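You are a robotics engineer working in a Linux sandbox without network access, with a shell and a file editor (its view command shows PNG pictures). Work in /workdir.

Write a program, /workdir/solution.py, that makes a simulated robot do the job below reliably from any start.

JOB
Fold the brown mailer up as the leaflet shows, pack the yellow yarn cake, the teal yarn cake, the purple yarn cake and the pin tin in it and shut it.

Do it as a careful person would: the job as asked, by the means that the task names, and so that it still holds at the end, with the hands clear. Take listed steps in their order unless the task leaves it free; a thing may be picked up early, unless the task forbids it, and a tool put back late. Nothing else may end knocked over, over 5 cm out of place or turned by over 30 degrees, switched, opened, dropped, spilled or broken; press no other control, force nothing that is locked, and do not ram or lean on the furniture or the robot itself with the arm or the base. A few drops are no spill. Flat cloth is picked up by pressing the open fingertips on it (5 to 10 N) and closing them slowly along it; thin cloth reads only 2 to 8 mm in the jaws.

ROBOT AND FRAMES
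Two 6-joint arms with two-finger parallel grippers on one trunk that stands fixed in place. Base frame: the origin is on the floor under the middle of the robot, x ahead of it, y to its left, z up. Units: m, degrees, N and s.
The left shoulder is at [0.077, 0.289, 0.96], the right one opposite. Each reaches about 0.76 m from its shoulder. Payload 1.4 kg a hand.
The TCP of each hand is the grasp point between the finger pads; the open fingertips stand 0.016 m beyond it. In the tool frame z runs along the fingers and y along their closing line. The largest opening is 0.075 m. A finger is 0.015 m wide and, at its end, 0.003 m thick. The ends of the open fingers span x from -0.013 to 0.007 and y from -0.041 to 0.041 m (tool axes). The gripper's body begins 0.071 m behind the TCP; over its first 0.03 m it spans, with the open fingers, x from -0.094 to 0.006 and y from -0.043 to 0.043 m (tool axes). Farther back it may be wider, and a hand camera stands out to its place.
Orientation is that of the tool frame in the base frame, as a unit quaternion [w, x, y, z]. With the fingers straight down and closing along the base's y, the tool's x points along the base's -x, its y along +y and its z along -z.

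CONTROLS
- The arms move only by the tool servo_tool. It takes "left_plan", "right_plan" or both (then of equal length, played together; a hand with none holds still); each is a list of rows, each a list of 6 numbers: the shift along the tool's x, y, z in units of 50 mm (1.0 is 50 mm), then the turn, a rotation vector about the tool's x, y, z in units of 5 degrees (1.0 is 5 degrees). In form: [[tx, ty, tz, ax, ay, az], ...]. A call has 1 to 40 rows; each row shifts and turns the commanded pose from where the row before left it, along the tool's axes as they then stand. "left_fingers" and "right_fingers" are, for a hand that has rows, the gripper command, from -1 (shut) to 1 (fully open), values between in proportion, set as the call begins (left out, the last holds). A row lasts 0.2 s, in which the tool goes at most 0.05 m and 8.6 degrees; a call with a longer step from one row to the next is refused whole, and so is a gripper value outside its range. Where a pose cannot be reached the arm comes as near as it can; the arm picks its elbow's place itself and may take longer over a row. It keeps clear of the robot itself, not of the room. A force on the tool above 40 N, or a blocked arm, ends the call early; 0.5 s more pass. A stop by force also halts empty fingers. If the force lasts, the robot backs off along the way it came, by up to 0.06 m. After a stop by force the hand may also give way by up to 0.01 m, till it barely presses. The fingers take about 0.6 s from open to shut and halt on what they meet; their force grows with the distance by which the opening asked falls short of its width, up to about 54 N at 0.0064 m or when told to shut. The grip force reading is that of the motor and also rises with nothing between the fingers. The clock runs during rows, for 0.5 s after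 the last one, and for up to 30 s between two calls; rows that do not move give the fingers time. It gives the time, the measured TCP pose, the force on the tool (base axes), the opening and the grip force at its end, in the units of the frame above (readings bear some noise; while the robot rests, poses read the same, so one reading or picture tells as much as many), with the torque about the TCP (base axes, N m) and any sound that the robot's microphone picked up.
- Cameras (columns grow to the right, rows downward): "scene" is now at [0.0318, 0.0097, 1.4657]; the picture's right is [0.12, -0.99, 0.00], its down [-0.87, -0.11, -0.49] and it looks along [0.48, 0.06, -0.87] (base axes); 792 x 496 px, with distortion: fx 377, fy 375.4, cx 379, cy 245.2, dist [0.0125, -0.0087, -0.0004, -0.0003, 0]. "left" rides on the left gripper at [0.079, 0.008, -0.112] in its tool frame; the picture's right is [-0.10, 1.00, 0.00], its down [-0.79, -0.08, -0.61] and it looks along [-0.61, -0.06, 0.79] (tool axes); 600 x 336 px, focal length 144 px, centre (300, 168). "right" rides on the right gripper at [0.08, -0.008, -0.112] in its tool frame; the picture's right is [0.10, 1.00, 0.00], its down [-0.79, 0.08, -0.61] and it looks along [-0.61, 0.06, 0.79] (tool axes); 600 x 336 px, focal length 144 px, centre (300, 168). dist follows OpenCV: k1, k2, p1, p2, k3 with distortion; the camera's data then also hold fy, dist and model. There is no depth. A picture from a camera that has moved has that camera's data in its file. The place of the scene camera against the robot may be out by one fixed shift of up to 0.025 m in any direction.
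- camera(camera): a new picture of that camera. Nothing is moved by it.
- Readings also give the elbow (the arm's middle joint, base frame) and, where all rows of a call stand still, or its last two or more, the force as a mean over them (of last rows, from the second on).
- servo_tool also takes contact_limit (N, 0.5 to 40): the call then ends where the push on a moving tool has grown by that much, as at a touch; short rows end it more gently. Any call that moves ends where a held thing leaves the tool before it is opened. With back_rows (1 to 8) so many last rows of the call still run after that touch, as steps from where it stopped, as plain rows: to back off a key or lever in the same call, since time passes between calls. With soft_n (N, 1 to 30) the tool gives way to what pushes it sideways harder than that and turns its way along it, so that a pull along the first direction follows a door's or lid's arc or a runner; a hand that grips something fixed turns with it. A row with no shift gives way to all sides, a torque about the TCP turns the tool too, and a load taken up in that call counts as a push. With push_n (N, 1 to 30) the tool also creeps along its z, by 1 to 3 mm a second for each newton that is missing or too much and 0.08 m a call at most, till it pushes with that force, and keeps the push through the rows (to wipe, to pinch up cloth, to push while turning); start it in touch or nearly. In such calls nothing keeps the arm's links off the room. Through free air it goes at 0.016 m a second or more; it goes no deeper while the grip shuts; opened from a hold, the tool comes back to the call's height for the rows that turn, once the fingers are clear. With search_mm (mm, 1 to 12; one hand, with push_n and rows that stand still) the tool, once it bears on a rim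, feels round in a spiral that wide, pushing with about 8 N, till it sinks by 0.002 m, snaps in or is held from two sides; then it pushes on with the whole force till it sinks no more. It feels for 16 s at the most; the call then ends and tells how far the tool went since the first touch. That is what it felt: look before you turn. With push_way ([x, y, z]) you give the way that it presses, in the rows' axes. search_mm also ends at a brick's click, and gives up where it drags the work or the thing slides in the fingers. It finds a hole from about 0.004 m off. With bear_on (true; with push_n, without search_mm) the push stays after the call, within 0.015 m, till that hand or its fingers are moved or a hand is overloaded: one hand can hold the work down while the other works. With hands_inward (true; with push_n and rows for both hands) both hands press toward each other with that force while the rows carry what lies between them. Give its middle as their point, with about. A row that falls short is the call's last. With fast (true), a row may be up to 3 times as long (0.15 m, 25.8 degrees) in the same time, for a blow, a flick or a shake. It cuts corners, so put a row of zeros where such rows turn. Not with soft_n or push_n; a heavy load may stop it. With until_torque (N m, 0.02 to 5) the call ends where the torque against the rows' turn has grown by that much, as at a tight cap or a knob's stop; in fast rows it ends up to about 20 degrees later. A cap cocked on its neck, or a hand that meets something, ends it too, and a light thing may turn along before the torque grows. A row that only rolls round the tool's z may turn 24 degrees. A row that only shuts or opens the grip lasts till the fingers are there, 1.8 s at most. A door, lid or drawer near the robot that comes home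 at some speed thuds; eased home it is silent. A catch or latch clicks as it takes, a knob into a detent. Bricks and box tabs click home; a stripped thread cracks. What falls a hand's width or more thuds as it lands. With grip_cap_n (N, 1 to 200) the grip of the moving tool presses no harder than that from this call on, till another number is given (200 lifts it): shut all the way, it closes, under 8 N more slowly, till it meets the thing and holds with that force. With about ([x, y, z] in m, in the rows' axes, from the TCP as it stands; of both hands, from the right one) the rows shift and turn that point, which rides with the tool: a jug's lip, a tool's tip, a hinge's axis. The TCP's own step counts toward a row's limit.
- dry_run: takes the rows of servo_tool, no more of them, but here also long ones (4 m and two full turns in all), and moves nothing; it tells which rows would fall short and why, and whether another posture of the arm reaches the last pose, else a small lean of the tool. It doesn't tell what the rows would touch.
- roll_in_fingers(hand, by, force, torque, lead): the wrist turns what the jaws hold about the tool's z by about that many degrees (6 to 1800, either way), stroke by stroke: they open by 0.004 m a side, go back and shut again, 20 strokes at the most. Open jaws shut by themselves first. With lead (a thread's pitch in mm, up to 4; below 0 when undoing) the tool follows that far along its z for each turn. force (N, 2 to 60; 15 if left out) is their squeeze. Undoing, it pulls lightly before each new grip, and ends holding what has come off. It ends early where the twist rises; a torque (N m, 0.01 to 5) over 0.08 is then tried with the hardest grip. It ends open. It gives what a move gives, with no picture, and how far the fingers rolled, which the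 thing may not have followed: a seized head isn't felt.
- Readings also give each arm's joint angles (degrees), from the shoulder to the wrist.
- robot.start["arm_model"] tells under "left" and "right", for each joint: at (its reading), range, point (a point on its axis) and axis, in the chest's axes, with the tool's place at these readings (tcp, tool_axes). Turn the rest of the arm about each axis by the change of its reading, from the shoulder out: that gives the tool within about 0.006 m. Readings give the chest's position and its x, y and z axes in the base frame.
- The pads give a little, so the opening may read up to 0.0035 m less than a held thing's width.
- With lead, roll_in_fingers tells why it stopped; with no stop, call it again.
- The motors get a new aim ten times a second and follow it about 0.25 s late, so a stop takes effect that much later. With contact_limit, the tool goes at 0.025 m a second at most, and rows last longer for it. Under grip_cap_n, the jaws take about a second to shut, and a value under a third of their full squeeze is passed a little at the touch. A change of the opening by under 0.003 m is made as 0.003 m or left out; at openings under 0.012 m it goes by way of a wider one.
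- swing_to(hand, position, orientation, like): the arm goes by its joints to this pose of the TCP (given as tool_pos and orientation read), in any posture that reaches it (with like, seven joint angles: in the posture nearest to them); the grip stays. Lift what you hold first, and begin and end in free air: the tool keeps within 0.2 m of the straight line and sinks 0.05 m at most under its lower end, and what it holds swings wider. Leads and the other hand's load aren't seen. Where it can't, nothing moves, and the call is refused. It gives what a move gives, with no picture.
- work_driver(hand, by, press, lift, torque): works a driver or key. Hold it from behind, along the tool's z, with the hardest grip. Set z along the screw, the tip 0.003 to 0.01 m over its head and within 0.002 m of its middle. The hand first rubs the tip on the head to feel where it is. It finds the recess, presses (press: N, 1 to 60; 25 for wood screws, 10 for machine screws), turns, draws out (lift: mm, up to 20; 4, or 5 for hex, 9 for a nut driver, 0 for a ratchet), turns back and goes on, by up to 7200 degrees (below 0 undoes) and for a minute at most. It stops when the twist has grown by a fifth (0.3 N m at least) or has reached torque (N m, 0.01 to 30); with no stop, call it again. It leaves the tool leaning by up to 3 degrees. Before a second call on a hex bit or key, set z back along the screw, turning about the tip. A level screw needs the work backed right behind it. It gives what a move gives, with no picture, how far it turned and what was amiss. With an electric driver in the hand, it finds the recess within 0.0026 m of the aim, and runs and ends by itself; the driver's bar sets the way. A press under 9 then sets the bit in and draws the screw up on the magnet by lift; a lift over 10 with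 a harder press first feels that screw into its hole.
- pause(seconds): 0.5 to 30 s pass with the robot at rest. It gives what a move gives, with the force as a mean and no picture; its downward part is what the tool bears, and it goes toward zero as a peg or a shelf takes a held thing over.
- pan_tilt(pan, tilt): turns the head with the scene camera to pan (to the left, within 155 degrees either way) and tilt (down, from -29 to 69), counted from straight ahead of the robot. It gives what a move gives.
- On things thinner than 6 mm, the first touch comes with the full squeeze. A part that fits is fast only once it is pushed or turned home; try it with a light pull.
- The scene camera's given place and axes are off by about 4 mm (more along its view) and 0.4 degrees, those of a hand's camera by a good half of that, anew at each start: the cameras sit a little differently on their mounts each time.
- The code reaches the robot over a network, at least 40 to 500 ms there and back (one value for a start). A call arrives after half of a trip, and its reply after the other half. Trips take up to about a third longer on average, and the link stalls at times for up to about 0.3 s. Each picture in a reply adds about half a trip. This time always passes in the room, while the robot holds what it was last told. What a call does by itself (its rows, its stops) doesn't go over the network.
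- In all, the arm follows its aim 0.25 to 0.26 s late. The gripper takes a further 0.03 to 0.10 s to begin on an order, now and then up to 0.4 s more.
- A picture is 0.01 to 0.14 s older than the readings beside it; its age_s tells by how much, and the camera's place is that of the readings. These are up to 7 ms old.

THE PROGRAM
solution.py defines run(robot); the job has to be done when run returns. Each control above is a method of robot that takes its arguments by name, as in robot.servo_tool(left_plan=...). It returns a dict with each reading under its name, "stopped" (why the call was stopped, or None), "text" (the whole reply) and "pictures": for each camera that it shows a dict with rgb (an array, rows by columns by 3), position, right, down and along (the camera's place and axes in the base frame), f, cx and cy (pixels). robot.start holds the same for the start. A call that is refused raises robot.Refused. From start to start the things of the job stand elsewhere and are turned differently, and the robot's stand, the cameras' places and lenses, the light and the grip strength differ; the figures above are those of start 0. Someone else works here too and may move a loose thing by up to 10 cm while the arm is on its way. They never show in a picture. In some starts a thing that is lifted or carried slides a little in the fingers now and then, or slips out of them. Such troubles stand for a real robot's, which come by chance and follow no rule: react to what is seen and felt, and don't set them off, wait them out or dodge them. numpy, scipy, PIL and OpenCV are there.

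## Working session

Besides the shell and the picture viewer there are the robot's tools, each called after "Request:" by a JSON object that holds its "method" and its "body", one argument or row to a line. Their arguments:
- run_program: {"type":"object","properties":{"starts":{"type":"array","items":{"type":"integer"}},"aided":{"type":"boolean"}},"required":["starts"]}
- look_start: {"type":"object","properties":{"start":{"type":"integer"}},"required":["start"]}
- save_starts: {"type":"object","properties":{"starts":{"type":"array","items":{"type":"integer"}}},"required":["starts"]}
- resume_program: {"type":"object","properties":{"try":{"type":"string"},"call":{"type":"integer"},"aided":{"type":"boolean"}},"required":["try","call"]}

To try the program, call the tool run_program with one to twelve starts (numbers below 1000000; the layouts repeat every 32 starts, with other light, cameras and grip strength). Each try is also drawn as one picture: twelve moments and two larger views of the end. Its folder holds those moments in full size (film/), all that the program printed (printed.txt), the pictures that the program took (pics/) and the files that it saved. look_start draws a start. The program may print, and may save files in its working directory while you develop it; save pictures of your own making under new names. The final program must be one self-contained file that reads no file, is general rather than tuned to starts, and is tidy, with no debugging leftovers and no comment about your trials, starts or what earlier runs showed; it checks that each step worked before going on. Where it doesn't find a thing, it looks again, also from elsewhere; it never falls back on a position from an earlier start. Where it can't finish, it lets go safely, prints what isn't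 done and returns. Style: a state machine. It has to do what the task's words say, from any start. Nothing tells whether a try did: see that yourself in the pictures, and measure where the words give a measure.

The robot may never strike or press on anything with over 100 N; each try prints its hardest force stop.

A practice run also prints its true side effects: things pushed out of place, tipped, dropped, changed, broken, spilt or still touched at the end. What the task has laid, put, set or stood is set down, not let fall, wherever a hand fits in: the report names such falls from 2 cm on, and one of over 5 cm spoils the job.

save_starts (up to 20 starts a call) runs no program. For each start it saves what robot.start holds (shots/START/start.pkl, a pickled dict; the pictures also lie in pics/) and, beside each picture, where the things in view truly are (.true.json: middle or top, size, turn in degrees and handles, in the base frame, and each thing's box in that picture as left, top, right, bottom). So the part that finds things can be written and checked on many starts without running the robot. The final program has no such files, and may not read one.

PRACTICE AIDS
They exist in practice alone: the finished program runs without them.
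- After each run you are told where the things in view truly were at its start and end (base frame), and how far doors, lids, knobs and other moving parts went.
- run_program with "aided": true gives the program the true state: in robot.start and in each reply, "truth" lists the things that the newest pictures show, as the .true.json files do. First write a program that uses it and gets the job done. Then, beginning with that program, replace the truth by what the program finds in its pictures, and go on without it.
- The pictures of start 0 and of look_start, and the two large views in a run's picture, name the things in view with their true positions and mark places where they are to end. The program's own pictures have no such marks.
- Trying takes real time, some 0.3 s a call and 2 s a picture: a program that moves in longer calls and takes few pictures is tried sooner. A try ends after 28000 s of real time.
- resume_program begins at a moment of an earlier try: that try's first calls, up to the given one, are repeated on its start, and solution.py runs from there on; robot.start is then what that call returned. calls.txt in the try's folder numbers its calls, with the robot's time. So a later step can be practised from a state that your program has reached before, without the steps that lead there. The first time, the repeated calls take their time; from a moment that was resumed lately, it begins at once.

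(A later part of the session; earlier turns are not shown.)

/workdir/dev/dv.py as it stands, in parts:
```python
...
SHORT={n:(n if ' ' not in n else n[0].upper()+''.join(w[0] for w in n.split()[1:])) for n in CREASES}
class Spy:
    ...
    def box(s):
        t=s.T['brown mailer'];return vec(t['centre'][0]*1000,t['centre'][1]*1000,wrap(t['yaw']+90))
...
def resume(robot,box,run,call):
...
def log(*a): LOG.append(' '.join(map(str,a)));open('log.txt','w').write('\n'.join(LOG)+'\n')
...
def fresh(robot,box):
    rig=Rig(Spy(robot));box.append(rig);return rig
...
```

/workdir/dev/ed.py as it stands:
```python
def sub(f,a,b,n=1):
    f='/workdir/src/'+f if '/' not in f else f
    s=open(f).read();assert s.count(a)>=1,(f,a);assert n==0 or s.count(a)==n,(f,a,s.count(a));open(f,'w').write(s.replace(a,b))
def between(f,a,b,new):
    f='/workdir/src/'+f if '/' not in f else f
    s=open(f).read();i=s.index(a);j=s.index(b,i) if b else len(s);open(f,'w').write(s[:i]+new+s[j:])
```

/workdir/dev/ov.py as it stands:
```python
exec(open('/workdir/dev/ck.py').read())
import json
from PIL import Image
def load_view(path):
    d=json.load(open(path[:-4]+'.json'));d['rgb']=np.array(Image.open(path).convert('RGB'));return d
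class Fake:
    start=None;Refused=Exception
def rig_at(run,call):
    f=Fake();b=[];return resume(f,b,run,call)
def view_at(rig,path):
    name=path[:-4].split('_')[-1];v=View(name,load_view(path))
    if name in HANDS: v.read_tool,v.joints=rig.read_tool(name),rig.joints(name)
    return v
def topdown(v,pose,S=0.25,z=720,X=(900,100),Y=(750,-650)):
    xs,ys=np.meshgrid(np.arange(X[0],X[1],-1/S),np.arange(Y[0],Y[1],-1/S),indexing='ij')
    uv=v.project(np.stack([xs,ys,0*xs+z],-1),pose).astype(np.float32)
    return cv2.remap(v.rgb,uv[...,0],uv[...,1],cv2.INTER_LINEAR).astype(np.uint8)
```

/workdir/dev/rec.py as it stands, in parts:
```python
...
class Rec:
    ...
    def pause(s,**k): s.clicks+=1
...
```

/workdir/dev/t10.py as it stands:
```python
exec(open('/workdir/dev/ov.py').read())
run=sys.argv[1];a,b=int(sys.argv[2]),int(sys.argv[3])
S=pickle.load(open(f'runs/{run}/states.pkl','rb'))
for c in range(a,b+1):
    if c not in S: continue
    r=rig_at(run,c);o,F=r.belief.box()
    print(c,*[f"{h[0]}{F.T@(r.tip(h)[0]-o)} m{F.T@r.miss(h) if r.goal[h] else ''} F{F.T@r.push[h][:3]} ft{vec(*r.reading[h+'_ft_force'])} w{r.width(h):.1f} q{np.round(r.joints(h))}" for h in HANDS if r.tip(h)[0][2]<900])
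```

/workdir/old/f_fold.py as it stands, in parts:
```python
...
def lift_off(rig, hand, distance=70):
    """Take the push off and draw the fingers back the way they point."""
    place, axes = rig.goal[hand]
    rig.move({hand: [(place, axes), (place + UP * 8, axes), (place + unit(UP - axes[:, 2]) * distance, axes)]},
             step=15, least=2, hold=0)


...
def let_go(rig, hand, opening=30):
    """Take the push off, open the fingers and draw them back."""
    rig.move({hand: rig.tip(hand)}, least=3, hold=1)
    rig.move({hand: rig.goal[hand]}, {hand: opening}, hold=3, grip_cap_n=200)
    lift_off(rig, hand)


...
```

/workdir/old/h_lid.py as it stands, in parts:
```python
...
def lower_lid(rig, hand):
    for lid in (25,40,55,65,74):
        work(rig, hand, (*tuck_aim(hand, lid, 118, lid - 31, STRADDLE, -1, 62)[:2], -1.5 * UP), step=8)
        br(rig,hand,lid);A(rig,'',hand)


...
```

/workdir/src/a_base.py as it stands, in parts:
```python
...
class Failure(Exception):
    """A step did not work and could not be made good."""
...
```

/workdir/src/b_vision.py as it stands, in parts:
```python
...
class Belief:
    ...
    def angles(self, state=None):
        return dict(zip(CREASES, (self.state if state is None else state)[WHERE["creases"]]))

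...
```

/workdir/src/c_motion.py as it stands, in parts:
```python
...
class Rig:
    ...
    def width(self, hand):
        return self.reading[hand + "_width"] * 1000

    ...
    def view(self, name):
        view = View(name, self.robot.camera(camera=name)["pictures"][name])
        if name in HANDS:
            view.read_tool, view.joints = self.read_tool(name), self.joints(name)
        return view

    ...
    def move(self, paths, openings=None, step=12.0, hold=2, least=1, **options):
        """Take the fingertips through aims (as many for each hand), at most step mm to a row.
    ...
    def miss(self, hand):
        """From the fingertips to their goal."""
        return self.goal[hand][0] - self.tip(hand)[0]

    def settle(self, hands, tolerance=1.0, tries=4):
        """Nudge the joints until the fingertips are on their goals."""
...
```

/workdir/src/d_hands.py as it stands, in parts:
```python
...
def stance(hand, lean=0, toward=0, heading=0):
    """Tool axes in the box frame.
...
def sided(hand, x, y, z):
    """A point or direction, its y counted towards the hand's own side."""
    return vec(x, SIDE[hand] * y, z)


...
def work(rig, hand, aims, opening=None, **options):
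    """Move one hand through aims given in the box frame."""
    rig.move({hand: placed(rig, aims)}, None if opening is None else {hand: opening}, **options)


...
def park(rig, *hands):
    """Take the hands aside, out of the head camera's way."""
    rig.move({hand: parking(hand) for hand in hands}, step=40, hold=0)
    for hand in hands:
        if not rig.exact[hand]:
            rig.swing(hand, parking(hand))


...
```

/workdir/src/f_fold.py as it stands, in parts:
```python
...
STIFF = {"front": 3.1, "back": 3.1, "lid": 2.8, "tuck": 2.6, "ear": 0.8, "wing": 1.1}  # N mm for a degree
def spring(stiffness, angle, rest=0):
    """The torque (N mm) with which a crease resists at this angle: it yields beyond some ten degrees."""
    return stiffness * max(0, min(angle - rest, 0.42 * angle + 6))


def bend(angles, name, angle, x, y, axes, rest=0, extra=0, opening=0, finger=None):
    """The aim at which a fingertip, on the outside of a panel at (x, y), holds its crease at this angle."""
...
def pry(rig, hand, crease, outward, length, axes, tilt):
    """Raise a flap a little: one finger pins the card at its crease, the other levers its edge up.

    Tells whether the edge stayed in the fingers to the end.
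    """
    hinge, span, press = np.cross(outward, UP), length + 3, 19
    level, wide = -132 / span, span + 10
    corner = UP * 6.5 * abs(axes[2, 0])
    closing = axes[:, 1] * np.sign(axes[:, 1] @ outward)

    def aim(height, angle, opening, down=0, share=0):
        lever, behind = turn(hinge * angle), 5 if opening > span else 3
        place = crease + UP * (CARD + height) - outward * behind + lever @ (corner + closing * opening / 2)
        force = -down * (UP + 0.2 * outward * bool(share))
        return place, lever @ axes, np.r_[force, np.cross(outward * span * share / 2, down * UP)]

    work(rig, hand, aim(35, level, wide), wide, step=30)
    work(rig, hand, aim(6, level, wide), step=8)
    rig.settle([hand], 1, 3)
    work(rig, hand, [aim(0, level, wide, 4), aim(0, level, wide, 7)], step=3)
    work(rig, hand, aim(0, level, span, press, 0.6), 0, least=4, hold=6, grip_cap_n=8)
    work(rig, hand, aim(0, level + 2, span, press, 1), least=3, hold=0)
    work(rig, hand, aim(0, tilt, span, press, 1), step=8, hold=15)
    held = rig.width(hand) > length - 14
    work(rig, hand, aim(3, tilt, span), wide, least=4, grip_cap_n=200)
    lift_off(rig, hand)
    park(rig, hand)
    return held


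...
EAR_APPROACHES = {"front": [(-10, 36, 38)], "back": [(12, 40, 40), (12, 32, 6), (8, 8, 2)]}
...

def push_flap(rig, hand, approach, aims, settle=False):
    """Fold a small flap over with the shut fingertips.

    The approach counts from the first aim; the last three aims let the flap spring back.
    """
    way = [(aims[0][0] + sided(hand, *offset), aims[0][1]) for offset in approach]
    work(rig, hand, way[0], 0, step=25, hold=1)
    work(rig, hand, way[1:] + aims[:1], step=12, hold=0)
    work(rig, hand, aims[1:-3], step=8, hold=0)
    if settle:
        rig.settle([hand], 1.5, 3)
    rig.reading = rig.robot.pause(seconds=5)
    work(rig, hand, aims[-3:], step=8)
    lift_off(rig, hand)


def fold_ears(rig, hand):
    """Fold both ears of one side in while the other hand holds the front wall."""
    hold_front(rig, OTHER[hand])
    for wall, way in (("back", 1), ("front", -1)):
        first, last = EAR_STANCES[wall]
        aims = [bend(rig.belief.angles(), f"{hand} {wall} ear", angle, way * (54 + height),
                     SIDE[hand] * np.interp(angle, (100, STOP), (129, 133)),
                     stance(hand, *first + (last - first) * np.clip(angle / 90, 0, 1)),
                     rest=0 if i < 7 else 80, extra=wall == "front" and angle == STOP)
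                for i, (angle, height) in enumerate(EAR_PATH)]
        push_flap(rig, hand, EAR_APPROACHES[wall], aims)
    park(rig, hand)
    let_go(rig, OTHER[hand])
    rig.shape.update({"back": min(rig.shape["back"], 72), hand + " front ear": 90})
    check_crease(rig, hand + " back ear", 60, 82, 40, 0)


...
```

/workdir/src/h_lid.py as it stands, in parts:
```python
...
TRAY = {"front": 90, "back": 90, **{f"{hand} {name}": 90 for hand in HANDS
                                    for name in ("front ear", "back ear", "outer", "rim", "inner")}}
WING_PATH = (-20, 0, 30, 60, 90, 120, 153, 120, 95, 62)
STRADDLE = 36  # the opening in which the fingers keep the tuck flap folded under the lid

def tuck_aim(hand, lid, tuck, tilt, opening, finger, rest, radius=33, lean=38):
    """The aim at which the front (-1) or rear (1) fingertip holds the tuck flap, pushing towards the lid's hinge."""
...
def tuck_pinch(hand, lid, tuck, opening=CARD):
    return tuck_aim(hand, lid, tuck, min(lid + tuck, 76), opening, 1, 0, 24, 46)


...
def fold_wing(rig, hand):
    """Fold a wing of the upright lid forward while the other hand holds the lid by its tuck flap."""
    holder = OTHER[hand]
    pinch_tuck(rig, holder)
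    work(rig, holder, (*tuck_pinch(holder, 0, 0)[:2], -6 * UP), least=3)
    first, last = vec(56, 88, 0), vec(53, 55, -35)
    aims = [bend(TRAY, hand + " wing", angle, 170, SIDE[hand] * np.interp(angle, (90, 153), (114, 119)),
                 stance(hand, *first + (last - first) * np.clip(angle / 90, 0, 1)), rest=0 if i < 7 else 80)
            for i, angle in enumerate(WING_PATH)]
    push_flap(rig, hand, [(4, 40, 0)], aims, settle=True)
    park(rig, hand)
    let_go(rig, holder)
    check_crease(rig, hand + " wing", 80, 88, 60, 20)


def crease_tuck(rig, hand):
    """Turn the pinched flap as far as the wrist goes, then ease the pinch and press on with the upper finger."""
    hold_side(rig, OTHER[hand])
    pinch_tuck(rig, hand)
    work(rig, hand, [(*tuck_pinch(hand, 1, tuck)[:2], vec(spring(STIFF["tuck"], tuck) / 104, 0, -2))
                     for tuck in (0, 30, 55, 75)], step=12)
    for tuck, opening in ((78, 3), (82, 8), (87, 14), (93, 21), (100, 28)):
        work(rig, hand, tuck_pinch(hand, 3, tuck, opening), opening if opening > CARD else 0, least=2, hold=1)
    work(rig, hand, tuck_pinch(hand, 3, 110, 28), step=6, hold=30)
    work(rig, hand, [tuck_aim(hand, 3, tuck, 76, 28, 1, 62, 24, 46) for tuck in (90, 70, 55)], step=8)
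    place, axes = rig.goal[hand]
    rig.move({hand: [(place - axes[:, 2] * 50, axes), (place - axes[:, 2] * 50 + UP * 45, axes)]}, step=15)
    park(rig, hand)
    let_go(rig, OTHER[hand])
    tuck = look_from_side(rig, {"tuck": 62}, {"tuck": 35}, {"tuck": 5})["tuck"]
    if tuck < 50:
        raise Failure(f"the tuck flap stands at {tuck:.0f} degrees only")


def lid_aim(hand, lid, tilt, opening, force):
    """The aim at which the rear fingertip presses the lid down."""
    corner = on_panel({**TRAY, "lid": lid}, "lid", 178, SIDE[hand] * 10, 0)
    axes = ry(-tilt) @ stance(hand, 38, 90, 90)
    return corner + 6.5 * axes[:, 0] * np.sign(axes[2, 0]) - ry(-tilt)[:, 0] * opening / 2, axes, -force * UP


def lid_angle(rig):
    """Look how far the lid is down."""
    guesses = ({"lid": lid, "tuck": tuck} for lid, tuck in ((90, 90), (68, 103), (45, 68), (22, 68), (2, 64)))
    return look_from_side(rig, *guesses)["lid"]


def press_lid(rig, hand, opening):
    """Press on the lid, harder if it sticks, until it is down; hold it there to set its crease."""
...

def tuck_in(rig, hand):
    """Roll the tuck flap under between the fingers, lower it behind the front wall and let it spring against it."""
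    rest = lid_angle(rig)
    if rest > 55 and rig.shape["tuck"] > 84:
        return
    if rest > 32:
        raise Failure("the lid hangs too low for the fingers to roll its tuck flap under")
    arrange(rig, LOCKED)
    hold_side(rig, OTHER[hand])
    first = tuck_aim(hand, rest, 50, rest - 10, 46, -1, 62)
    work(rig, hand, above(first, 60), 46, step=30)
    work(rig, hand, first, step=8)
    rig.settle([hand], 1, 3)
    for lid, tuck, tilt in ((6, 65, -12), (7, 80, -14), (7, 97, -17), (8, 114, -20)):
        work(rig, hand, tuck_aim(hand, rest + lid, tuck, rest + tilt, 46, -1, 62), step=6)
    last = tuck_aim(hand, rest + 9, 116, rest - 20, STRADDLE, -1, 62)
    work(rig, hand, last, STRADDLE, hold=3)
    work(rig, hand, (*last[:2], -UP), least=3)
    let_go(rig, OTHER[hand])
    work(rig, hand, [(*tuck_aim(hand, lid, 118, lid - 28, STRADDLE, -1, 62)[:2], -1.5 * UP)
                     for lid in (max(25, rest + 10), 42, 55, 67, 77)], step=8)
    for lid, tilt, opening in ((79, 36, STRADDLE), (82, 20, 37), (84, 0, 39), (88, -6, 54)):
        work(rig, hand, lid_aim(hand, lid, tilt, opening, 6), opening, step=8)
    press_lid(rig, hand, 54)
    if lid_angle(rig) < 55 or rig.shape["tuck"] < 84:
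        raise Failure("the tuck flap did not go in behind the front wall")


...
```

Request:
{"method": "resume_program", "body": {
  "try": "112_start111",
  "call": 683,
  "aided": true
}}

```text
start 111: the program ran to its end; ended at 1666 s after 21 calls; force stops 0; side effects: yarn box lid is still touched; yarn box flap is still touched; picture: runs/113_start111/film.png
truly, at the start (base frame, m): brown mailer middle [0.414, -0.038, 0.721], turned -77.0 degrees; yellow yarn cake middle [0.305, -0.268, 0.734], turned 55.0 degrees; brown mailer inside top [0.418, -0.037, 0.723], turned -77.0 degrees; teal yarn cake middle [0.646, -0.208, 0.734], turned 55.0 degrees; purple yarn cake middle [0.406, 0.213, 0.734], turned -110.0 degrees; pin tin middle [0.367, 0.306, 0.73], turned 99.0 degrees; brown mailer right front ear middle [0.364, -0.172, 0.721], turned to -0.0 degrees (shut 90.0, open 0.0); brown mailer right wall top middle [0.45, -0.189, 0.721], turned to 0.0 degrees (shut 90.0, open 0.0); brown mailer right inner wall middle [0.456, -0.217, 0.721], turned to 0.0 degrees (shut 90.0, open 0.0); brown mailer right outer wall middle [0.443, -0.16, 0.721], turned to -0.0 degrees (shut 90.0, open 0.0); brown mailer right back ear middle [0.518, -0.135, 0.721], turned to 0.0 degrees (shut 90.0, open 0.0); brown mailer front wall middle [0.336, -0.057, 0.721], turned to 0.0 degrees (shut 90.0, open 0.0); brown mailer left inner wall middle [0.372, 0.141, 0.721], turned to 0.0 degrees (shut 90.0, open 0.0); brown mailer left wall top middle [0.379, 0.113, 0.721], turned to 0.0 degrees (shut 90.0, open 0.0); brown mailer left front ear middle [0.31, 0.059, 0.721], turned to -0.0 degrees (shut 90.0, open 0.0); brown mailer back wall middle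 [0.493, -0.02, 0.721], turned to -0.0 degrees (shut 90.0, open 0.0)
truly, at the end (base frame, m): brown mailer middle [0.402, -0.022, 0.721], turned -89.0 degrees; yellow yarn cake middle [0.421, -0.043, 0.737], turned 113.0 degrees; brown mailer inside top [0.406, -0.022, 0.723], turned -89.0 degrees; teal yarn cake middle [0.4, -0.08, 0.737], turned 102.0 degrees; purple yarn cake middle [0.401, -0.003, 0.737], turned -124.0 degrees; pin tin middle [0.424, 0.04, 0.733], turned 116.0 degrees; brown mailer tuck flap middle [0.371, -0.022, 0.809], turned to 134.3 degrees (shut 90.0, open 0.0); brown mailer lid middle [0.41, -0.022, 0.803], turned to 55.1 degrees (shut 90.0, open 0.0); brown mailer front wall middle [0.348, -0.023, 0.748], turned to 90.3 degrees (shut 90.0, open 0.0); brown mailer left lid wing middle [0.398, 0.066, 0.788], turned to 87.7 degrees (shut 90.0, open 0.0); brown mailer left wall top middle [0.401, 0.073, 0.774], turned to 92.2 degrees (shut 90.0, open 0.0); brown mailer back wall middle [0.455, -0.022, 0.748], turned to 91.4 degrees (shut 90.0, open 0.0); brown mailer left inner wall middle [0.401, 0.069, 0.748], turned to 87.0 degrees (shut 90.0, open 0.0); brown mailer right lid wing middle [0.4, -0.11, 0.788], turned to 87.7 degrees (shut 90.0, open 0.0); brown mailer left front ear middle [0.37, 0.073, 0.747], turned to 89.5 degrees (shut 90.0, open 0.0); brown mailer left outer wall middle [0.401, 0.076, 0.748], turned to 89.5 degrees (shut 90.0, open 0.0)
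truly, parts that move: brown mailer right front ear turns from 90 (shut) to 0 (open) degrees: -0 at the start, -20.4 to 158.9 on the way, 89.5 at the end; brown mailer right wall top turns from 90 (shut) to 0 (open) degrees: 0 at the start, -0.2 to 94 on the way, 87.7 at the end; brown mailer right inner wall turns from 90 (shut) to 0 (open) degrees: 0 at the start, -0.1 to 122.9 on the way, 91.5 at the end; brown mailer right outer wall turns from 90 (shut) to 0 (open) degrees: -0 at the start, -0.1 to 90.6 on the way, 89.5 at the end; brown mailer right back ear turns from 90 (shut) to 0 (open) degrees: 0 at the start, -7.9 to 141.4 on the way, 89.5 at the end; brown mailer front wall turns from 90 (shut) to 0 (open) degrees: 0 at the start, 0 to 143.6 on the way, 90.3 at the end; brown mailer left inner wall turns from 90 (shut) to 0 (open) degrees: 0 at the start, 0 to 125.6 on the way, 87 at the end; brown mailer left wall top turns from 90 (shut) to 0 (open) degrees: 0 at the start, -0.2 to 94 on the way, 92.2 at the end
END call 704
```

```bash
cd /workdir; cat runs/113_start111/log.txt; python3 dev/mont.py 113 3 1.3 130,40,470,300 right:1:10
```

```text
[685] start [405. -23.   1.] {'tuck': 120.6, 'lid': 6.2, 'Lw': 83.0, 'Rw': 84.9, 'front': 90.3} [ 25.    5.3 136.5] [-0.4 -0.4 -0. ] [1.9, -0.1, 0.4] 36.0
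   ![686] stopped in row 4 (left hand): the held thing left the tool; the commanded pose is now the measured one ['stopped in row 4 (left hand): the held thing left the tool; the commanded pose is now the measured one']
[688] 25 [401. -21.   0.] {'tuck': 120.4, 'lid': 13.8, 'Lw': 83.0, 'Rw': 84.9, 'front': 90.3} [  7.    6.2 133. ] [-0.  -1.3 -6.2] [4.4, -0.9, 3.6] 36.0
[690] 34 [401. -22.   0.] {'tuck': 121.7, 'lid': 20.9, 'Lw': 83.0, 'Rw': 84.9, 'front': 90.3} [ -3.1   6.  126.6] [-0.7 -1.1 -8. ] [3.9, 0.2, 3.4] 36.0
[692] 42 [401. -22.   0.] {'tuck': 125.0, 'lid': 28.4, 'Lw': 83.0, 'Rw': 84.9, 'front': 90.3} [-10.3   5.4 118.1] [-1.8 -0.5 -8.2] [2.7, 0.9, 4.7] 36.0
[694] 49 [401. -22.   0.] {'tuck': 131.0, 'lid': 33.0, 'Lw': 83.0, 'front': 90.3, 'Rw': 84.9} [-13.4   3.7 108.7] [-4.9  1.2 -7.2] [3.1, -0.3, 2.3] 36.0
[696] 55 [401. -22.   0.] {'tuck': 134.0, 'lid': 33.0, 'Lw': 83.0, 'front': 90.3, 'Rw': 84.9} [-12.4   2.  103.6] [-10.5   2.9 -10. ] [0.7, 0.1, 4.6] 36.0
[698] 61 [401. -22.   0.] {'tuck': 134.2, 'lid': 33.3, 'Lw': 83.1, 'front': 90.3, 'Rw': 84.9} [-12.    1.6 101.2] [-14.5   3.3 -15.9] [1.5, 1.7, 6.4] 36.4
[700] 67 [401. -22.   0.] {'tuck': 133.8, 'lid': 43.0, 'Lw': 86.9, 'front': 90.3, 'Rw': 87.0} [-18.8   1.5  90.6] [-10.5   3.3 -13.8] [0.4, 1.0, 6.0] 36.4
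[702] 72 [401. -22.   0.] {'tuck': 133.9, 'lid': 48.5, 'front': 90.3, 'Lw': 87.5, 'Rw': 87.5} [-21.6   1.8  84. ] [ -9.3   3.1 -14.6] [-1.3, 1.6, 7.2] 36.4
[704] 77 [402. -22.   1.] {'tuck': 134.3, 'lid': 55.1, 'front': 90.3, 'Lw': 87.7, 'Rw': 87.7} [-23.6   1.   75.9] [ -8.3   3.9 -13.9] [-0.7, 1.2, 6.9] 36.4
END call 704
/workdir/runs/113_start111 (1326, 1014) 9
```

View /workdir/dev/m.png

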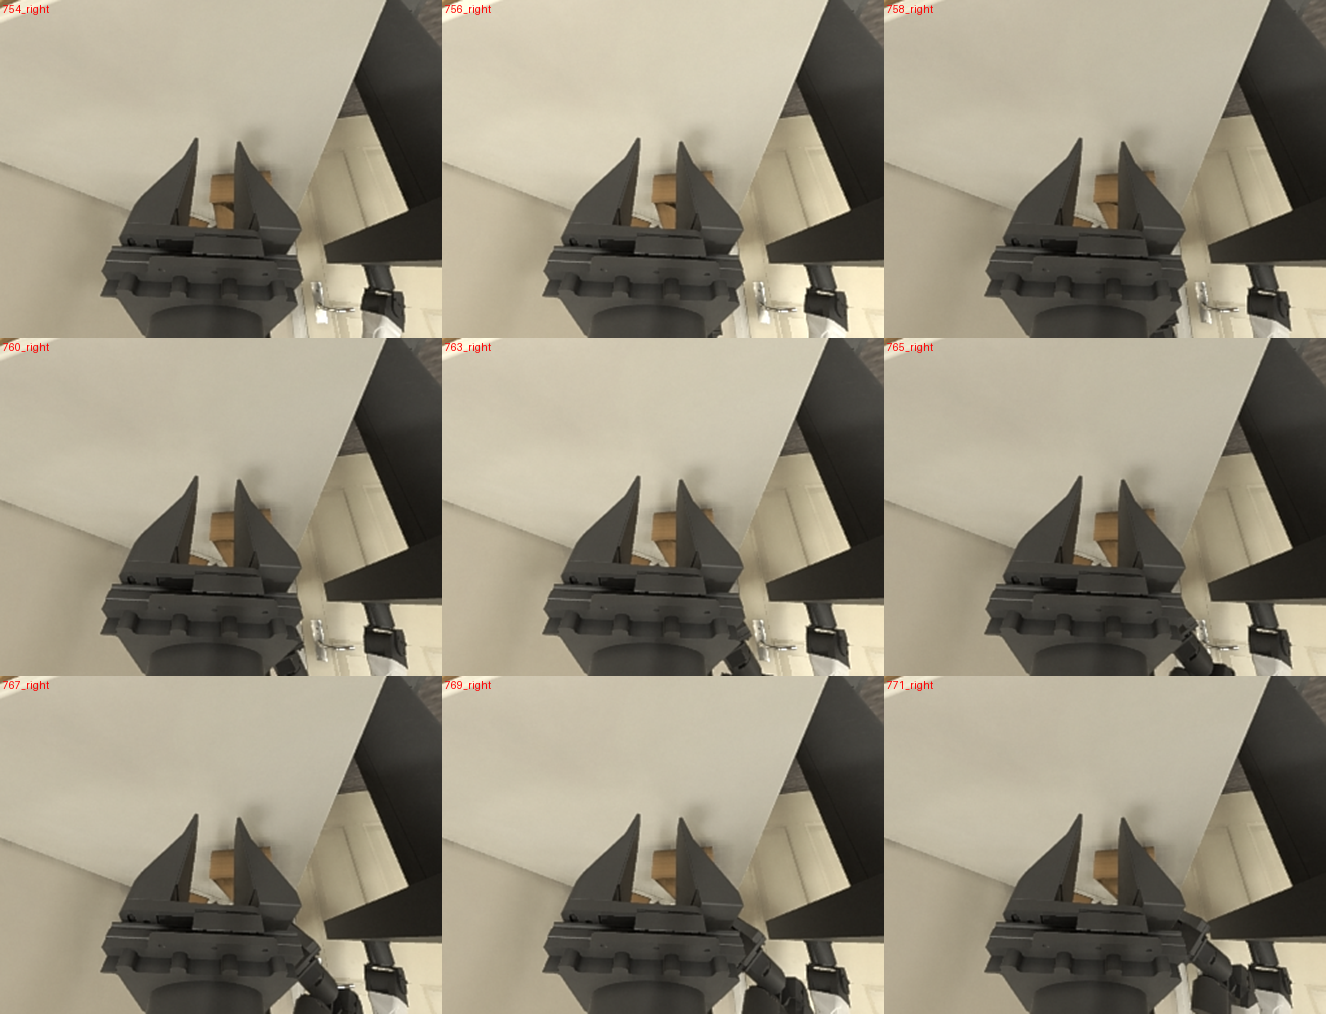

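```bash
cd /workdir; python3 dev/t10.py 112_start111 513 533 | sed 's/ q\[[^]]*\]//g' | cut -c1-190; echo; python3 dev/t10.py 112_start111 586 600 | sed 's/ q\[[^]]*\]//g'| cut -c1-190;  echo; python3 dev/t10.py 112_start96 504 520 | sed 's/ q\[[^]]*\]//g'| cut -c1-190
```

```text
513
514
515
516
517
518
519 l[ 74.6 149.7 114.3] m[ 0.2 -0.1  3.2] F[0. 0. 0.] ft[-5.7 -0.7  1.2] w0.0
520 l[ 71.1 110.2 117.8] m[-0.3 -0.6 -0.3] F[0. 0. 0.] ft[ 5.8  0.1 -1.9] w0.0
521 l[ 63.5  77.1 124.7] m[-29.4 -15.5  -7.2] F[ 2.2 -1.1 -0. ] ft[-1.5  6.5  1.2] w0.0
525 l[ 43.2  68.  122.6] m[-9.2 -6.4 -5.1] F[ 2.2 -1.1 -0. ] ft[ 7.2 12.6  5.3] w0.0
526 l[ 38.5 107.4 117. ] m[-4.5 -0.8  0.5] F[0. 0. 0.] ft[-3.4 -1.5  0.9] w0.0
527
528
529
530
531
532
533

587
588
589
590 l[ 75.2 149.  112.4] m[-0.5  0.6  5.1] F[0. 0. 0.] ft[-4.   0.2  0.5] w0.0
591 l[ 68.7 108.8 117.3] m[2.1 0.8 0.2] F[0. 0. 0.] ft[ 6.2  0.9 -1.9] w0.0
592 l[ 36.8  60.4 116.4] m[-2.7  1.2  1.1] F[ 2.2 -1.1 -0. ] ft[-5.4  3.4  1.8] w0.0
595 l[ 33.4  62.8 117.2] m[ 0.7 -1.2  0.3] F[ 2.2 -1.1 -0. ] ft[ 1.3 -1.1 -1. ] w0.0
596 l[ 34.4 107.8 115. ] m[-0.4 -1.2  2.5] F[0. 0. 0.] ft[-3.8 -1.4  0. ] w0.0
597
598
599
600

505
506
507
508 l[ 72.5 149.1 113.2] m[2.3 0.5 4.3] F[0. 0. 0.] ft[-5.  -0.5  0.6] w0.0
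509 l[ 68.7 107.6 117.2] m[2.1 2.  0.3] F[0. 0. 0.] ft[ 5.6  0.4 -1.6] w0.0
510 l[ 38.6  62.5 119.7] m[-4.5 -0.8 -2.2] F[ 2.2 -1.1 -0. ] ft[-4.2  2.7  1.1] w0.0
514 l[ 36.7  60.2 122.1] m[-2.6  1.4 -4.6] F[ 2.2 -1.1 -0. ] ft[-1.   2.3 -3. ] w0.0
515 l[ 33.2 107.3 117.9] m[ 0.8 -0.7 -0.4] F[0. 0. 0.] ft[-3.7 -0.7  0.9] w0.0
516
517
518
519
520
```

```bash
cd /workdir; sed -i 's/if r.tip(h)\[0\]\[2\]<900/if r.tip(h)[0][2]<935/' dev/t10.py; python3 dev/t10.py 112_start111 514 528 | sed 's/ q\[[^]]*\]//g' | cut -c1-190; echo;  python3 dev/t10.py 112_start111 549 565 | sed 's/ q\[[^]]*\]//g' | cut -c1-190; echo; python3 dev/t10.py 112_start111 586 596 | sed 's/ q\[[^]]*\]//g'| cut -c1-190; python3 dev/t10.py 112_start111 520 521;  python3 dev/t10.py 112_start111 591 592
```

```text
514
515 r[ 52.   -5.5 185.8] m[1.1 0.  1.8] F[0. 0. 0.] ft[ 0.5 -1.   1.9] w39.9
516 r[ 53.2  -4.9 187.1] m[-0.1 -0.5  0.5] F[0. 0. 0.] ft[ 1.3  1.1 -0.2] w39.9
517 r[ 53.8  -4.8 187.9] m[-0.7 -0.7 -0.2] F[0. 0. 0.] ft[0.9 0.9 0.3] w2.1
518 r[ 53.   -5.8 185.1] m[1.  0.3 2.6] F[ 0.  0. -6.] ft[ 1.8 -0.7  9.2] w2.1
519 l[ 74.6 149.7 114.3] m[ 0.2 -0.1  3.2] F[0. 0. 0.] ft[-5.7 -0.7  1.2] w0.0 r[ 52.9  -5.8 185.1] m[1.1 0.3 2.6] F[ 0.  0. -6.] ft[ 1.6 -0.1  9.6] w2.1
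520 l[ 71.1 110.2 117.8] m[-0.3 -0.6 -0.3] F[0. 0. 0.] ft[ 5.8  0.1 -1.9] w0.0 r[ 52.9  -5.8 185. ] m[1.1 0.4 2.7] F[ 0.  0. -6.] ft[1.4 0.3 9.6] w2.1
521 l[ 63.5  77.1 124.7] m[-29.4 -15.5  -7.2] F[ 2.2 -1.1 -0. ] ft[-1.5  6.5  1.2] w0.0 r[ 49.2  -6.2 184.8] m[4.8 0.7 2.8] F[ 0.  0. -6.] ft[ 1.8 -0.6  9.9] w2.1
525 l[ 43.2  68.  122.6] m[-9.2 -6.4 -5.1] F[ 2.2 -1.1 -0. ] ft[ 7.2 12.6  5.3] w0.0 r[ 31.9  -9.9 182.5] m[22.1  4.5  5.1] F[ 0.  0. -6.] ft[-0.9 -4.7 11.6] w2.1
526 l[ 38.5 107.4 117. ] m[-4.5 -0.8  0.5] F[0. 0. 0.] ft[-3.4 -1.5  0.9] w0.0 r[ 40.6  -9.2 184. ] m[13.4  3.7  3.7] F[ 0.  0. -6.] ft[-0.1 -2.8  9.9] w2.1
527 l[ 26.3 135.4 181.3] m[-5.6  0.1 -1.5] F[0. 0. 0.] ft[-0.7 -1.5 -2.6] w0.0 r[ 41.6  -8.9 184.3] m[12.4  3.4  3.4] F[ 0.  0. -6.] ft[ 0.3 -3.8 11. ] w2.1
528 r[ 42.3  -9.  184.5] m[11.7  3.5  3.2] F[ 0.  0. -6.] ft[ 0.3 -3.2 12. ] w2.1

549
550 r[ 52.4  -4.9 184.4] m[-0.2 -0.6  3.1] F[0. 0. 0.] ft[ 0.6 -0.5  2. ] w39.9
553 r[ 53.1  -4.4 188.2] m[-1.  -1.1 -0.6] F[0. 0. 0.] ft[0.3 0.2 0.1] w39.9
554 r[ 53.7  -4.6 188.1] m[-1.5 -0.9 -0.5] F[0. 0. 0.] ft[-1.4 -0.2  0.9] w2.1
555 r[ 48.5  -5.5 186.6] m[5.5 0.  1. ] F[ 0.  0. -6.] ft[4.2 1.2 6.6] w2.1
556 l[ 74.  150.9 114.5] m[ 0.8 -1.3  3. ] F[0. 0. 0.] ft[-5.1 -0.1  1. ] w0.0 r[ 48.5  -5.6 186.6] m[5.5 0.1 1. ] F[ 0.  0. -6.] ft[2.6 1.  5.9] w2.1
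557 l[ 69.8 109.2 116.2] m[1.  0.4 1.3] F[0. 0. 0.] ft[ 5.9  0.9 -1. ] w0.0 r[ 48.6  -5.5 186.6] m[5.4 0.  1.1] F[ 0.  0. -6.] ft[3.8 1.2 5.6] w2.1
558 l[ 63.3  75.7 124.8] m[-29.2 -14.   -7.3] F[ 2.2 -1.1 -0. ] ft[-1.4  6.7  0.4] w0.0 r[ 47.7  -7.6 186.5] m[6.3 2.1 1.2] F[ 0.  0. -6.] ft[ 3.2 -0.5  6.7] w2.1
562 l[ 44.6  67.6 122.9] m[-10.6  -5.9  -5.4] F[ 2.2 -1.1 -0. ] ft[ 5.1 10.2  5.4] w0.0 r[ 33.1 -11.8 185. ] m[20.9  6.3  2.7] F[ 0.  0. -6.] ft[ 1.2 -4.8  7. ] w2.1
563 l[ 39.1 107.9 117.9] m[-5.2 -1.3 -0.4] F[0. 0. 0.] ft[-3.5 -1.4  0.7] w0.0 r[ 42.1 -10.4 186.3] m[11.9  4.9  1.4] F[ 0.  0. -6.] ft[ 1.3 -1.2  5.1] w2.1
564 l[ 25.3 135.6 181.9] m[-4.6 -0.2 -2. ] F[0. 0. 0.] ft[-0.9 -1.4 -1.8] w0.0 r[ 42.9 -10.3 186.5] m[11.1  4.8  1.1] F[ 0.  0. -6.] ft[ 2.3 -2.   5.7] w2.1
565 r[ 43.3 -10.2 186.6] m[10.7  4.7  1.1] F[ 0.  0. -6.] ft[ 1.4 -1.8  6.6] w2.1

587 r[ 53.1  -4.1 189.9] m[-1.8 -1.4 -2.4] F[0. 0. 0.] ft[ 1.   0.1 -2.4] w39.9
588 r[ 52.4  -4.1 190.4] m[-1.2 -1.4 -2.9] F[0. 0. 0.] ft[2.9 2.5 0. ] w2.1
589 r[ 52.   -3.8 187.9] m[ 2.  -1.7 -0.3] F[ 0.  0. -6.] ft[ 2.   1.  11.3] w2.1
590 l[ 75.2 149.  112.4] m[-0.5  0.6  5.1] F[0. 0. 0.] ft[-4.   0.2  0.5] w0.0 r[ 52.1  -3.8 187.8] m[ 1.9 -1.7 -0.2] F[ 0.  0. -6.] ft[ 1.5  1.  11.6] w2.1
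591 l[ 68.7 108.8 117.3] m[2.1 0.8 0.2] F[0. 0. 0.] ft[ 6.2  0.9 -1.9] w0.0 r[ 52.1  -3.7 187.9] m[ 1.9 -1.7 -0.2] F[ 0.  0. -6.] ft[ 1.6  0.9 10.9] w2.1
592 l[ 36.8  60.4 116.4] m[-2.7  1.2  1.1] F[ 2.2 -1.1 -0. ] ft[-5.4  3.4  1.8] w0.0 r[ 55.4  -3.7 188.1] m[-1.4 -1.8 -0.4] F[ 0.  0. -6.] ft[ 1.7 -0.4  9.4] w2.1
595 l[ 33.4  62.8 117.2] m[ 0.7 -1.2  0.3] F[ 2.2 -1.1 -0. ] ft[ 1.3 -1.1 -1. ] w0.0 r[ 55.5  -3.7 188. ] m[-1.5 -1.8 -0.3] F[ 0.  0. -6.] ft[ 2.2  0.9 10.8] w2.1
596 l[ 34.4 107.8 115. ] m[-0.4 -1.2  2.5] F[0. 0. 0.] ft[-3.8 -1.4  0. ] w0.0 r[ 55.3  -3.6 188. ] m[-1.3 -1.8 -0.4] F[ 0.  0. -6.] ft[-0.1  0.1 10.9] w2.1
520 l[ 71.1 110.2 117.8] m[-0.3 -0.6 -0.3] F[0. 0. 0.] ft[ 5.8  0.1 -1.9] w0.0 q[ 7. 47. 87. 29. 34. 13.] r[ 52.9  -5.8 185. ] m[1.1 0.4 2.7] F[ 0.  0. -6.] ft[1.4 0.3 9.6] w2.1 q[ 24.  30.  86.  39.  50. -56.]
521 l[ 63.5  77.1 124.7] m[-29.4 -15.5  -7.2] F[ 2.2 -1.1 -0. ] ft[-1.5  6.5  1.2] w0.0 q[ 18.  25. 130. -29.  65.  66.] r[ 49.2  -6.2 184.8] m[4.8 0.7 2.8] F[ 0.  0. -6.] ft[ 1.8 -0.6  9.9] w2.1 q[ 24.  29.  86.  40.  50. -56.]
591 l[ 68.7 108.8 117.3] m[2.1 0.8 0.2] F[0. 0. 0.] ft[ 6.2  0.9 -1.9] w0.0 q[ 8. 47. 88. 29. 34. 14.] r[ 52.1  -3.7 187.9] m[ 1.9 -1.7 -0.2] F[ 0.  0. -6.] ft[ 1.6  0.9 10.9] w2.1 q[ 24.  30.  85.  40.  50. -56.]
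592 l[ 36.8  60.4 116.4] m[-2.7  1.2  1.1] F[ 2.2 -1.1 -0. ] ft[-5.4  3.4  1.8] w0.0 q[ 20.  26. 130. -28.  62.  66.] r[ 55.4  -3.7 188.1] m[-1.4 -1.8 -0.4] F[ 0.  0. -6.] ft[ 1.7 -0.4  9.4] w2.1 q[ 24.  30.  85.  39.  50. -56.]
```

```bash
cd /workdir; python3 - <<'E'
exec(open('/workdir/dev/ed.py').read())
f='src/h_lid.py'
sub(f,"STRADDLE = 36  #","MOST_TILT = 69  # the wrist has no play left to push with if the hand tilts farther back\nSTRADDLE = 36  #")
sub(f,"min(lid + tuck, 76)","min(lid + tuck, MOST_TILT)")
between(f,"    first, last = vec(56, 88, 0)","    park(rig, hand)\n    let_go(rig, holder)",
'''    first, last = vec(56, 88, 0), vec(53, 55, -35)
    aims = [bend(TRAY, hand + " wing", angle, 170, SIDE[hand] * 119,
                 stance(hand, *first + (last - first) * np.clip(angle / 90, 0, 1)), rest=0 if i < 7 else 80)
            for i, angle in enumerate(WING_PATH)]
    push_flap(rig, hand, [(4, 40, 0)], aims, 9, closely=True)
''')
between(f,"    work(rig, hand, [(*tuck_pinch(hand, 1, tuck)[:2]","    place, axes = rig.goal[hand]\n    rig.move({hand: [(place - axes[:, 2] * 50",
'''    work(rig, hand, [(*tuck_pinch(hand, 1, tuck)[:2], vec(spring(STIFF["tuck"], tuck) / 104, 0, -2))
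                     for tuck in np.linspace(min(rig.belief.angles()["tuck"], 60), MOST_TILT - 1, 4)], step=12)
    for more, opening in ((2, 3), (6, 8), (11, 14), (17, 21), (24, 30)):
        work(rig, hand, tuck_pinch(hand, 3, MOST_TILT + more, opening), opening if opening > CARD else 0, least=2, hold=1)
    work(rig, hand, tuck_pinch(hand, 3, 110, 30), step=6)
    rig.settle([hand], 3, 2)
    rig.reading = rig.robot.pause(seconds=6)
    work(rig, hand, [tuck_aim(hand, 3, tuck, MOST_TILT, 30, 1, 62, 24, 46) for tuck in (90, 70, 55)], step=8)
''')
between(f,"    work(rig, hand, [(*tuck_aim(hand, lid, 118","    for lid, tilt, opening in ((79",
'''    lower_lid(rig, hand, rest + 10)
''')
sub(f,'''def tuck_in(rig, hand):''','''def lower_lid(rig, hand, start):
    """Bring the straddled lid down step by step, pressing harder wherever its wings catch on the walls."""
    push = 1.5
    for lid in np.linspace(start, 77, 7)[1:]:
        for _ in range(4):
            work(rig, hand, (*tuck_aim(hand, lid, 118, lid - 28, STRADDLE, -1, 62)[:2], -push * UP), step=8, least=2, hold=1)
            lag = -rig.miss(hand)[2]
            push = np.clip(push + (lag - 2) / 2, 1.5, 14)
            if lag < 4:
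                break
    if lag > 10:
        raise Failure("the lid does not go down")


def tuck_in(rig, hand):''')
f='src/f_fold.py'
between(f,"def push_flap(","def fold_ears",'''def push_flap(rig, hand, approach, aims, seconds, closely=False):
    """Fold a small flap over with the shut fingertips and hold it there for some seconds.

    The approach counts from the first aim; the last three aims let the flap spring back.
    """
    way = [(aims[0][0] + sided(hand, *offset), aims[0][1]) for offset in approach]
    work(rig, hand, way[0], 0, step=25, hold=1)
    work(rig, hand, way[1:] + aims[:1], step=12, hold=0)
    for stretch in aims[1:-3] if closely else [aims[1:-3]]:
        work(rig, hand, stretch, step=8, hold=0)
        if closely:
            rig.settle([hand], 3, 3)
    rig.reading = rig.robot.pause(seconds=seconds)
    work(rig, hand, aims[-3:], step=8)
    lift_off(rig, hand)


''')
sub(f,"push_flap(rig, hand, EAR_APPROACHES[wall], aims)","push_flap(rig, hand, EAR_APPROACHES[wall], aims, 5)")
E
cat dev/ed.py; sed -n 28,62p src/h_lid.py
cat > solution.py <<'E'
exec(open('/workdir/dev/dv.py').read())
@dev
def run(robot,box):
    rig=resume(robot,box,'112_start111',683);hand='left';rest=2
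    _work=work
    def see(tag):
        rig.view('scene');o,F=rig.belief.box()
        log(f'[{rig.robot.n}]',tag,rig.robot.box(),{SHORT[k]:v for k,v in rig.robot.fresh.items() if k in('lid','tuck','left wing','right wing')},F.T@(rig.tip(hand)[0]-o),F.T@rig.miss(hand),rig.push[hand][2].round(1),rig.reading['left_ft_force'],round(rig.width(hand),1))
    def w(*a,**k):
        _work(*a,**k);see('')
    globals()['work']=w
    lower_lid(rig,hand,rest+10)
    for lid, tilt, opening in ((79, 36, STRADDLE), (82, 20, 37), (84, 0, 39), (88, -6, 54)):
        work(rig, hand, lid_aim(hand, lid, tilt, opening, 6), opening, step=8)
    press_lid(rig, hand, 54)
    lid_angle(rig)
E
```

```text
def sub(f,a,b,n=1):
    f='/workdir/src/'+f if '/' not in f else f
    s=open(f).read();assert s.count(a)>=1,(f,a);assert n==0 or s.count(a)==n,(f,a,s.count(a));open(f,'w').write(s.replace(a,b))
def between(f,a,b,new):
    f='/workdir/src/'+f if '/' not in f else f
    s=open(f).read();i=s.index(a);j=s.index(b,i) if b else len(s);open(f,'w').write(s[:i]+new+s[j:])
    pinch(rig, hand, above(grip, 50), grip, 40, 200)


def fold_wing(rig, hand):
    """Fold a wing of the upright lid forward while the other hand holds the lid by its tuck flap."""
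    holder = OTHER[hand]
    pinch_tuck(rig, holder)
    work(rig, holder, (*tuck_pinch(holder, 0, 0)[:2], -6 * UP), least=3)
    first, last = vec(56, 88, 0), vec(53, 55, -35)
    aims = [bend(TRAY, hand + " wing", angle, 170, SIDE[hand] * 119,
                 stance(hand, *first + (last - first) * np.clip(angle / 90, 0, 1)), rest=0 if i < 7 else 80)
            for i, angle in enumerate(WING_PATH)]
    push_flap(rig, hand, [(4, 40, 0)], aims, 9, closely=True)
    park(rig, hand)
    let_go(rig, holder)
    check_crease(rig, hand + " wing", 80, 88, 60, 20)


def crease_tuck(rig, hand):
    """Turn the pinched flap as far as the wrist goes, then ease the pinch and press on with the upper finger."""
    hold_side(rig, OTHER[hand])
    pinch_tuck(rig, hand)
    work(rig, hand, [(*tuck_pinch(hand, 1, tuck)[:2], vec(spring(STIFF["tuck"], tuck) / 104, 0, -2))
                     for tuck in np.linspace(min(rig.belief.angles()["tuck"], 60), MOST_TILT - 1, 4)], step=12)
    for more, opening in ((2, 3), (6, 8), (11, 14), (17, 21), (24, 30)):
        work(rig, hand, tuck_pinch(hand, 3, MOST_TILT + more, opening), opening if opening > CARD else 0, least=2, hold=1)
    work(rig, hand, tuck_pinch(hand, 3, 110, 30), step=6)
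    rig.settle([hand], 3, 2)
    rig.reading = rig.robot.pause(seconds=6)
    work(rig, hand, [tuck_aim(hand, 3, tuck, MOST_TILT, 30, 1, 62, 24, 46) for tuck in (90, 70, 55)], step=8)
    place, axes = rig.goal[hand]
    rig.move({hand: [(place - axes[:, 2] * 50, axes), (place - axes[:, 2] * 50 + UP * 45, axes)]}, step=15)
    park(rig, hand)
    let_go(rig, OTHER[hand])
    tuck = look_from_side(rig, {"tuck": 62}, {"tuck": 35}, {"tuck": 5})["tuck"]
```

Request:
{"method": "resume_program", "body": {
  "try": "112_start111",
  "call": 683,
  "aided": true
}}

```text
start 111: the program ran to its end; ended at 1660 s after 14 calls; force stops 0; side effects: yarn box lid is still touched; yarn box flap is still touched; picture: runs/114_start111/film.png
truly, at the start (base frame, m): brown mailer middle [0.414, -0.038, 0.721], turned -77.0 degrees; yellow yarn cake middle [0.305, -0.268, 0.734], turned 55.0 degrees; brown mailer inside top [0.418, -0.037, 0.723], turned -77.0 degrees; teal yarn cake middle [0.646, -0.208, 0.734], turned 55.0 degrees; purple yarn cake middle [0.406, 0.213, 0.734], turned -110.0 degrees; pin tin middle [0.367, 0.306, 0.73], turned 99.0 degrees; brown mailer right front ear middle [0.364, -0.172, 0.721], turned to -0.0 degrees (shut 90.0, open 0.0); brown mailer right wall top middle [0.45, -0.189, 0.721], turned to 0.0 degrees (shut 90.0, open 0.0); brown mailer right inner wall middle [0.456, -0.217, 0.721], turned to 0.0 degrees (shut 90.0, open 0.0); brown mailer right outer wall middle [0.443, -0.16, 0.721], turned to -0.0 degrees (shut 90.0, open 0.0); brown mailer right back ear middle [0.518, -0.135, 0.721], turned to 0.0 degrees (shut 90.0, open 0.0); brown mailer front wall middle [0.336, -0.057, 0.721], turned to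 0.0 degrees (shut 90.0, open 0.0); brown mailer left inner wall middle [0.372, 0.141, 0.721], turned to 0.0 degrees (shut 90.0, open 0.0); brown mailer left wall top middle [0.379, 0.113, 0.721], turned to 0.0 degrees (shut 90.0, open 0.0); brown mailer left front ear middle [0.31, 0.059, 0.721], turned to -0.0 degrees (shut 90.0, open 0.0); brown mailer back wall middle [0.493, -0.02, 0.721], turned to -0.0 degrees (shut 90.0, open 0.0)
truly, at the end (base frame, m): brown mailer middle [0.399, -0.02, 0.721], turned -89.0 degrees; yellow yarn cake middle [0.419, -0.041, 0.737], turned 113.0 degrees; brown mailer inside top [0.403, -0.02, 0.723], turned -89.0 degrees; teal yarn cake middle [0.398, -0.079, 0.737], turned 102.0 degrees; purple yarn cake middle [0.399, -0.001, 0.737], turned -124.0 degrees; pin tin middle [0.422, 0.041, 0.733], turned 116.0 degrees; brown mailer tuck flap middle [0.384, -0.021, 0.833], turned to 135.0 degrees (shut 90.0, open 0.0); brown mailer lid middle [0.419, -0.02, 0.816], turned to 37.1 degrees (shut 90.0, open 0.0); brown mailer left lid wing middle [0.403, 0.068, 0.804], turned to 85.3 degrees (shut 90.0, open 0.0); brown mailer front wall middle [0.346, -0.021, 0.748], turned to 90.3 degrees (shut 90.0, open 0.0); brown mailer left wall top middle [0.399, 0.075, 0.774], turned to 92.2 degrees (shut 90.0, open 0.0); brown mailer back wall middle [0.453, -0.02, 0.748], turned to 91.4 degrees (shut 90.0, open 0.0); brown mailer right lid wing middle [0.405, -0.109, 0.804], turned to 85.5 degrees (shut 90.0, open 0.0); brown mailer left inner wall middle [0.399, 0.071, 0.748], turned to 87.1 degrees (shut 90.0, open 0.0); brown mailer left outer wall middle [0.399, 0.078, 0.748], turned to 89.5 degrees (shut 90.0, open 0.0); brown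 mailer right wall top middle [0.4, -0.116, 0.775], turned to 87.7 degrees (shut 90.0, open 0.0)
truly, parts that move: brown mailer right front ear turns from 90 (shut) to 0 (open) degrees: -0 at the start, -0 to -0 on the way, -0 at the end; brown mailer right wall top turns from 90 (shut) to 0 (open) degrees: 0 at the start, 0 to 87.7 on the way, 87.7 at the end; brown mailer right inner wall turns from 90 (shut) to 0 (open) degrees: 0 at the start, 0 to 0 on the way, 0 at the end; brown mailer right outer wall turns from 90 (shut) to 0 (open) degrees: -0 at the start, -0 to -0 on the way, -0 at the end; brown mailer right back ear turns from 90 (shut) to 0 (open) degrees: 0 at the start, 0 to 0 on the way, 0 at the end; brown mailer front wall turns from 90 (shut) to 0 (open) degrees: 0 at the start, 0 to 90.3 on the way, 90.3 at the end; brown mailer left inner wall turns from 90 (shut) to 0 (open) degrees: 0 at the start, 0 to 87.1 on the way, 87.1 at the end; brown mailer left wall top turns from 90 (shut) to 0 (open) degrees: 0 at the start, 0 to 92.2 on the way, 92.2 at the end
FAILURE stopped in row 3 (left hand): the arm was blocked; the commanded pose is now the measured one
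END call 697
```

```bash
cd /workdir; cat runs/114_start111/log.txt | cut -c1-200
```

```text
   ![684] stopped in row 4 (left hand): the held thing left the tool; the commanded pose is now the measured one ['stopped in row 4 (left hand): the held thing left the tool; the commanded pose is now
[686]  [400. -20.   0.] {'tuck': 121.4, 'lid': 12.0, 'Lw': 83.0, 'Rw': 84.9} [  9.2   7.3 133.4] [ 0.5 -2.5 -4.9] -1.5 [4.5, -0.9, 2.1] 36.0
[688]  [400. -20.   0.] {'tuck': 123.7, 'lid': 12.1, 'Lw': 83.0, 'Rw': 84.9} [  9.    6.7 130.6] [ 0.8 -1.9 -2. ] -3.0 [-1.3, 1.9, 5.1] 35.7
[690]  [400. -20.   0.] {'tuck': 127.3, 'lid': 21.8, 'Lw': 83.0, 'Rw': 84.9} [ -2.6   7.1 121.3] [-0.8 -2.2 -2.4] -3.0 [4.5, -1.9, 4.2] 36.0
[692]  [400. -20.   0.] {'tuck': 128.0, 'lid': 33.0, 'Lw': 83.0, 'Rw': 84.9} [-14.6   7.2 109.9] [ 0.2 -2.4 -3. ] -3.1 [1.5, 0.5, 4.1] 36.0
[694]  [400. -20.   0.] {'tuck': 133.7, 'lid': 33.1, 'Lw': 83.1, 'Rw': 84.9} [-14.6   5.2 103. ] [-8.5 -0.3 -9.9] -3.6 [2.6, 1.2, 4.1] 36.0
[696]  [400. -20.   0.] {'tuck': 133.1, 'lid': 33.3, 'Lw': 83.4, 'Rw': 84.9} [-16.3   5.4 100.4] [-6.9 -0.6 -7.2] -7.6 [0.3, 1.8, 9.6] 36.4
   ![697] stopped in row 3 (left hand): the arm was blocked; the commanded pose is now the measured one ['stopped in row 3 (left hand): the arm was blocked; the commanded pose is now the measured one'
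FAILURE stopped in row 3 (left hand): the arm was blocked; the commanded pose is now the measured one
END call 697
```

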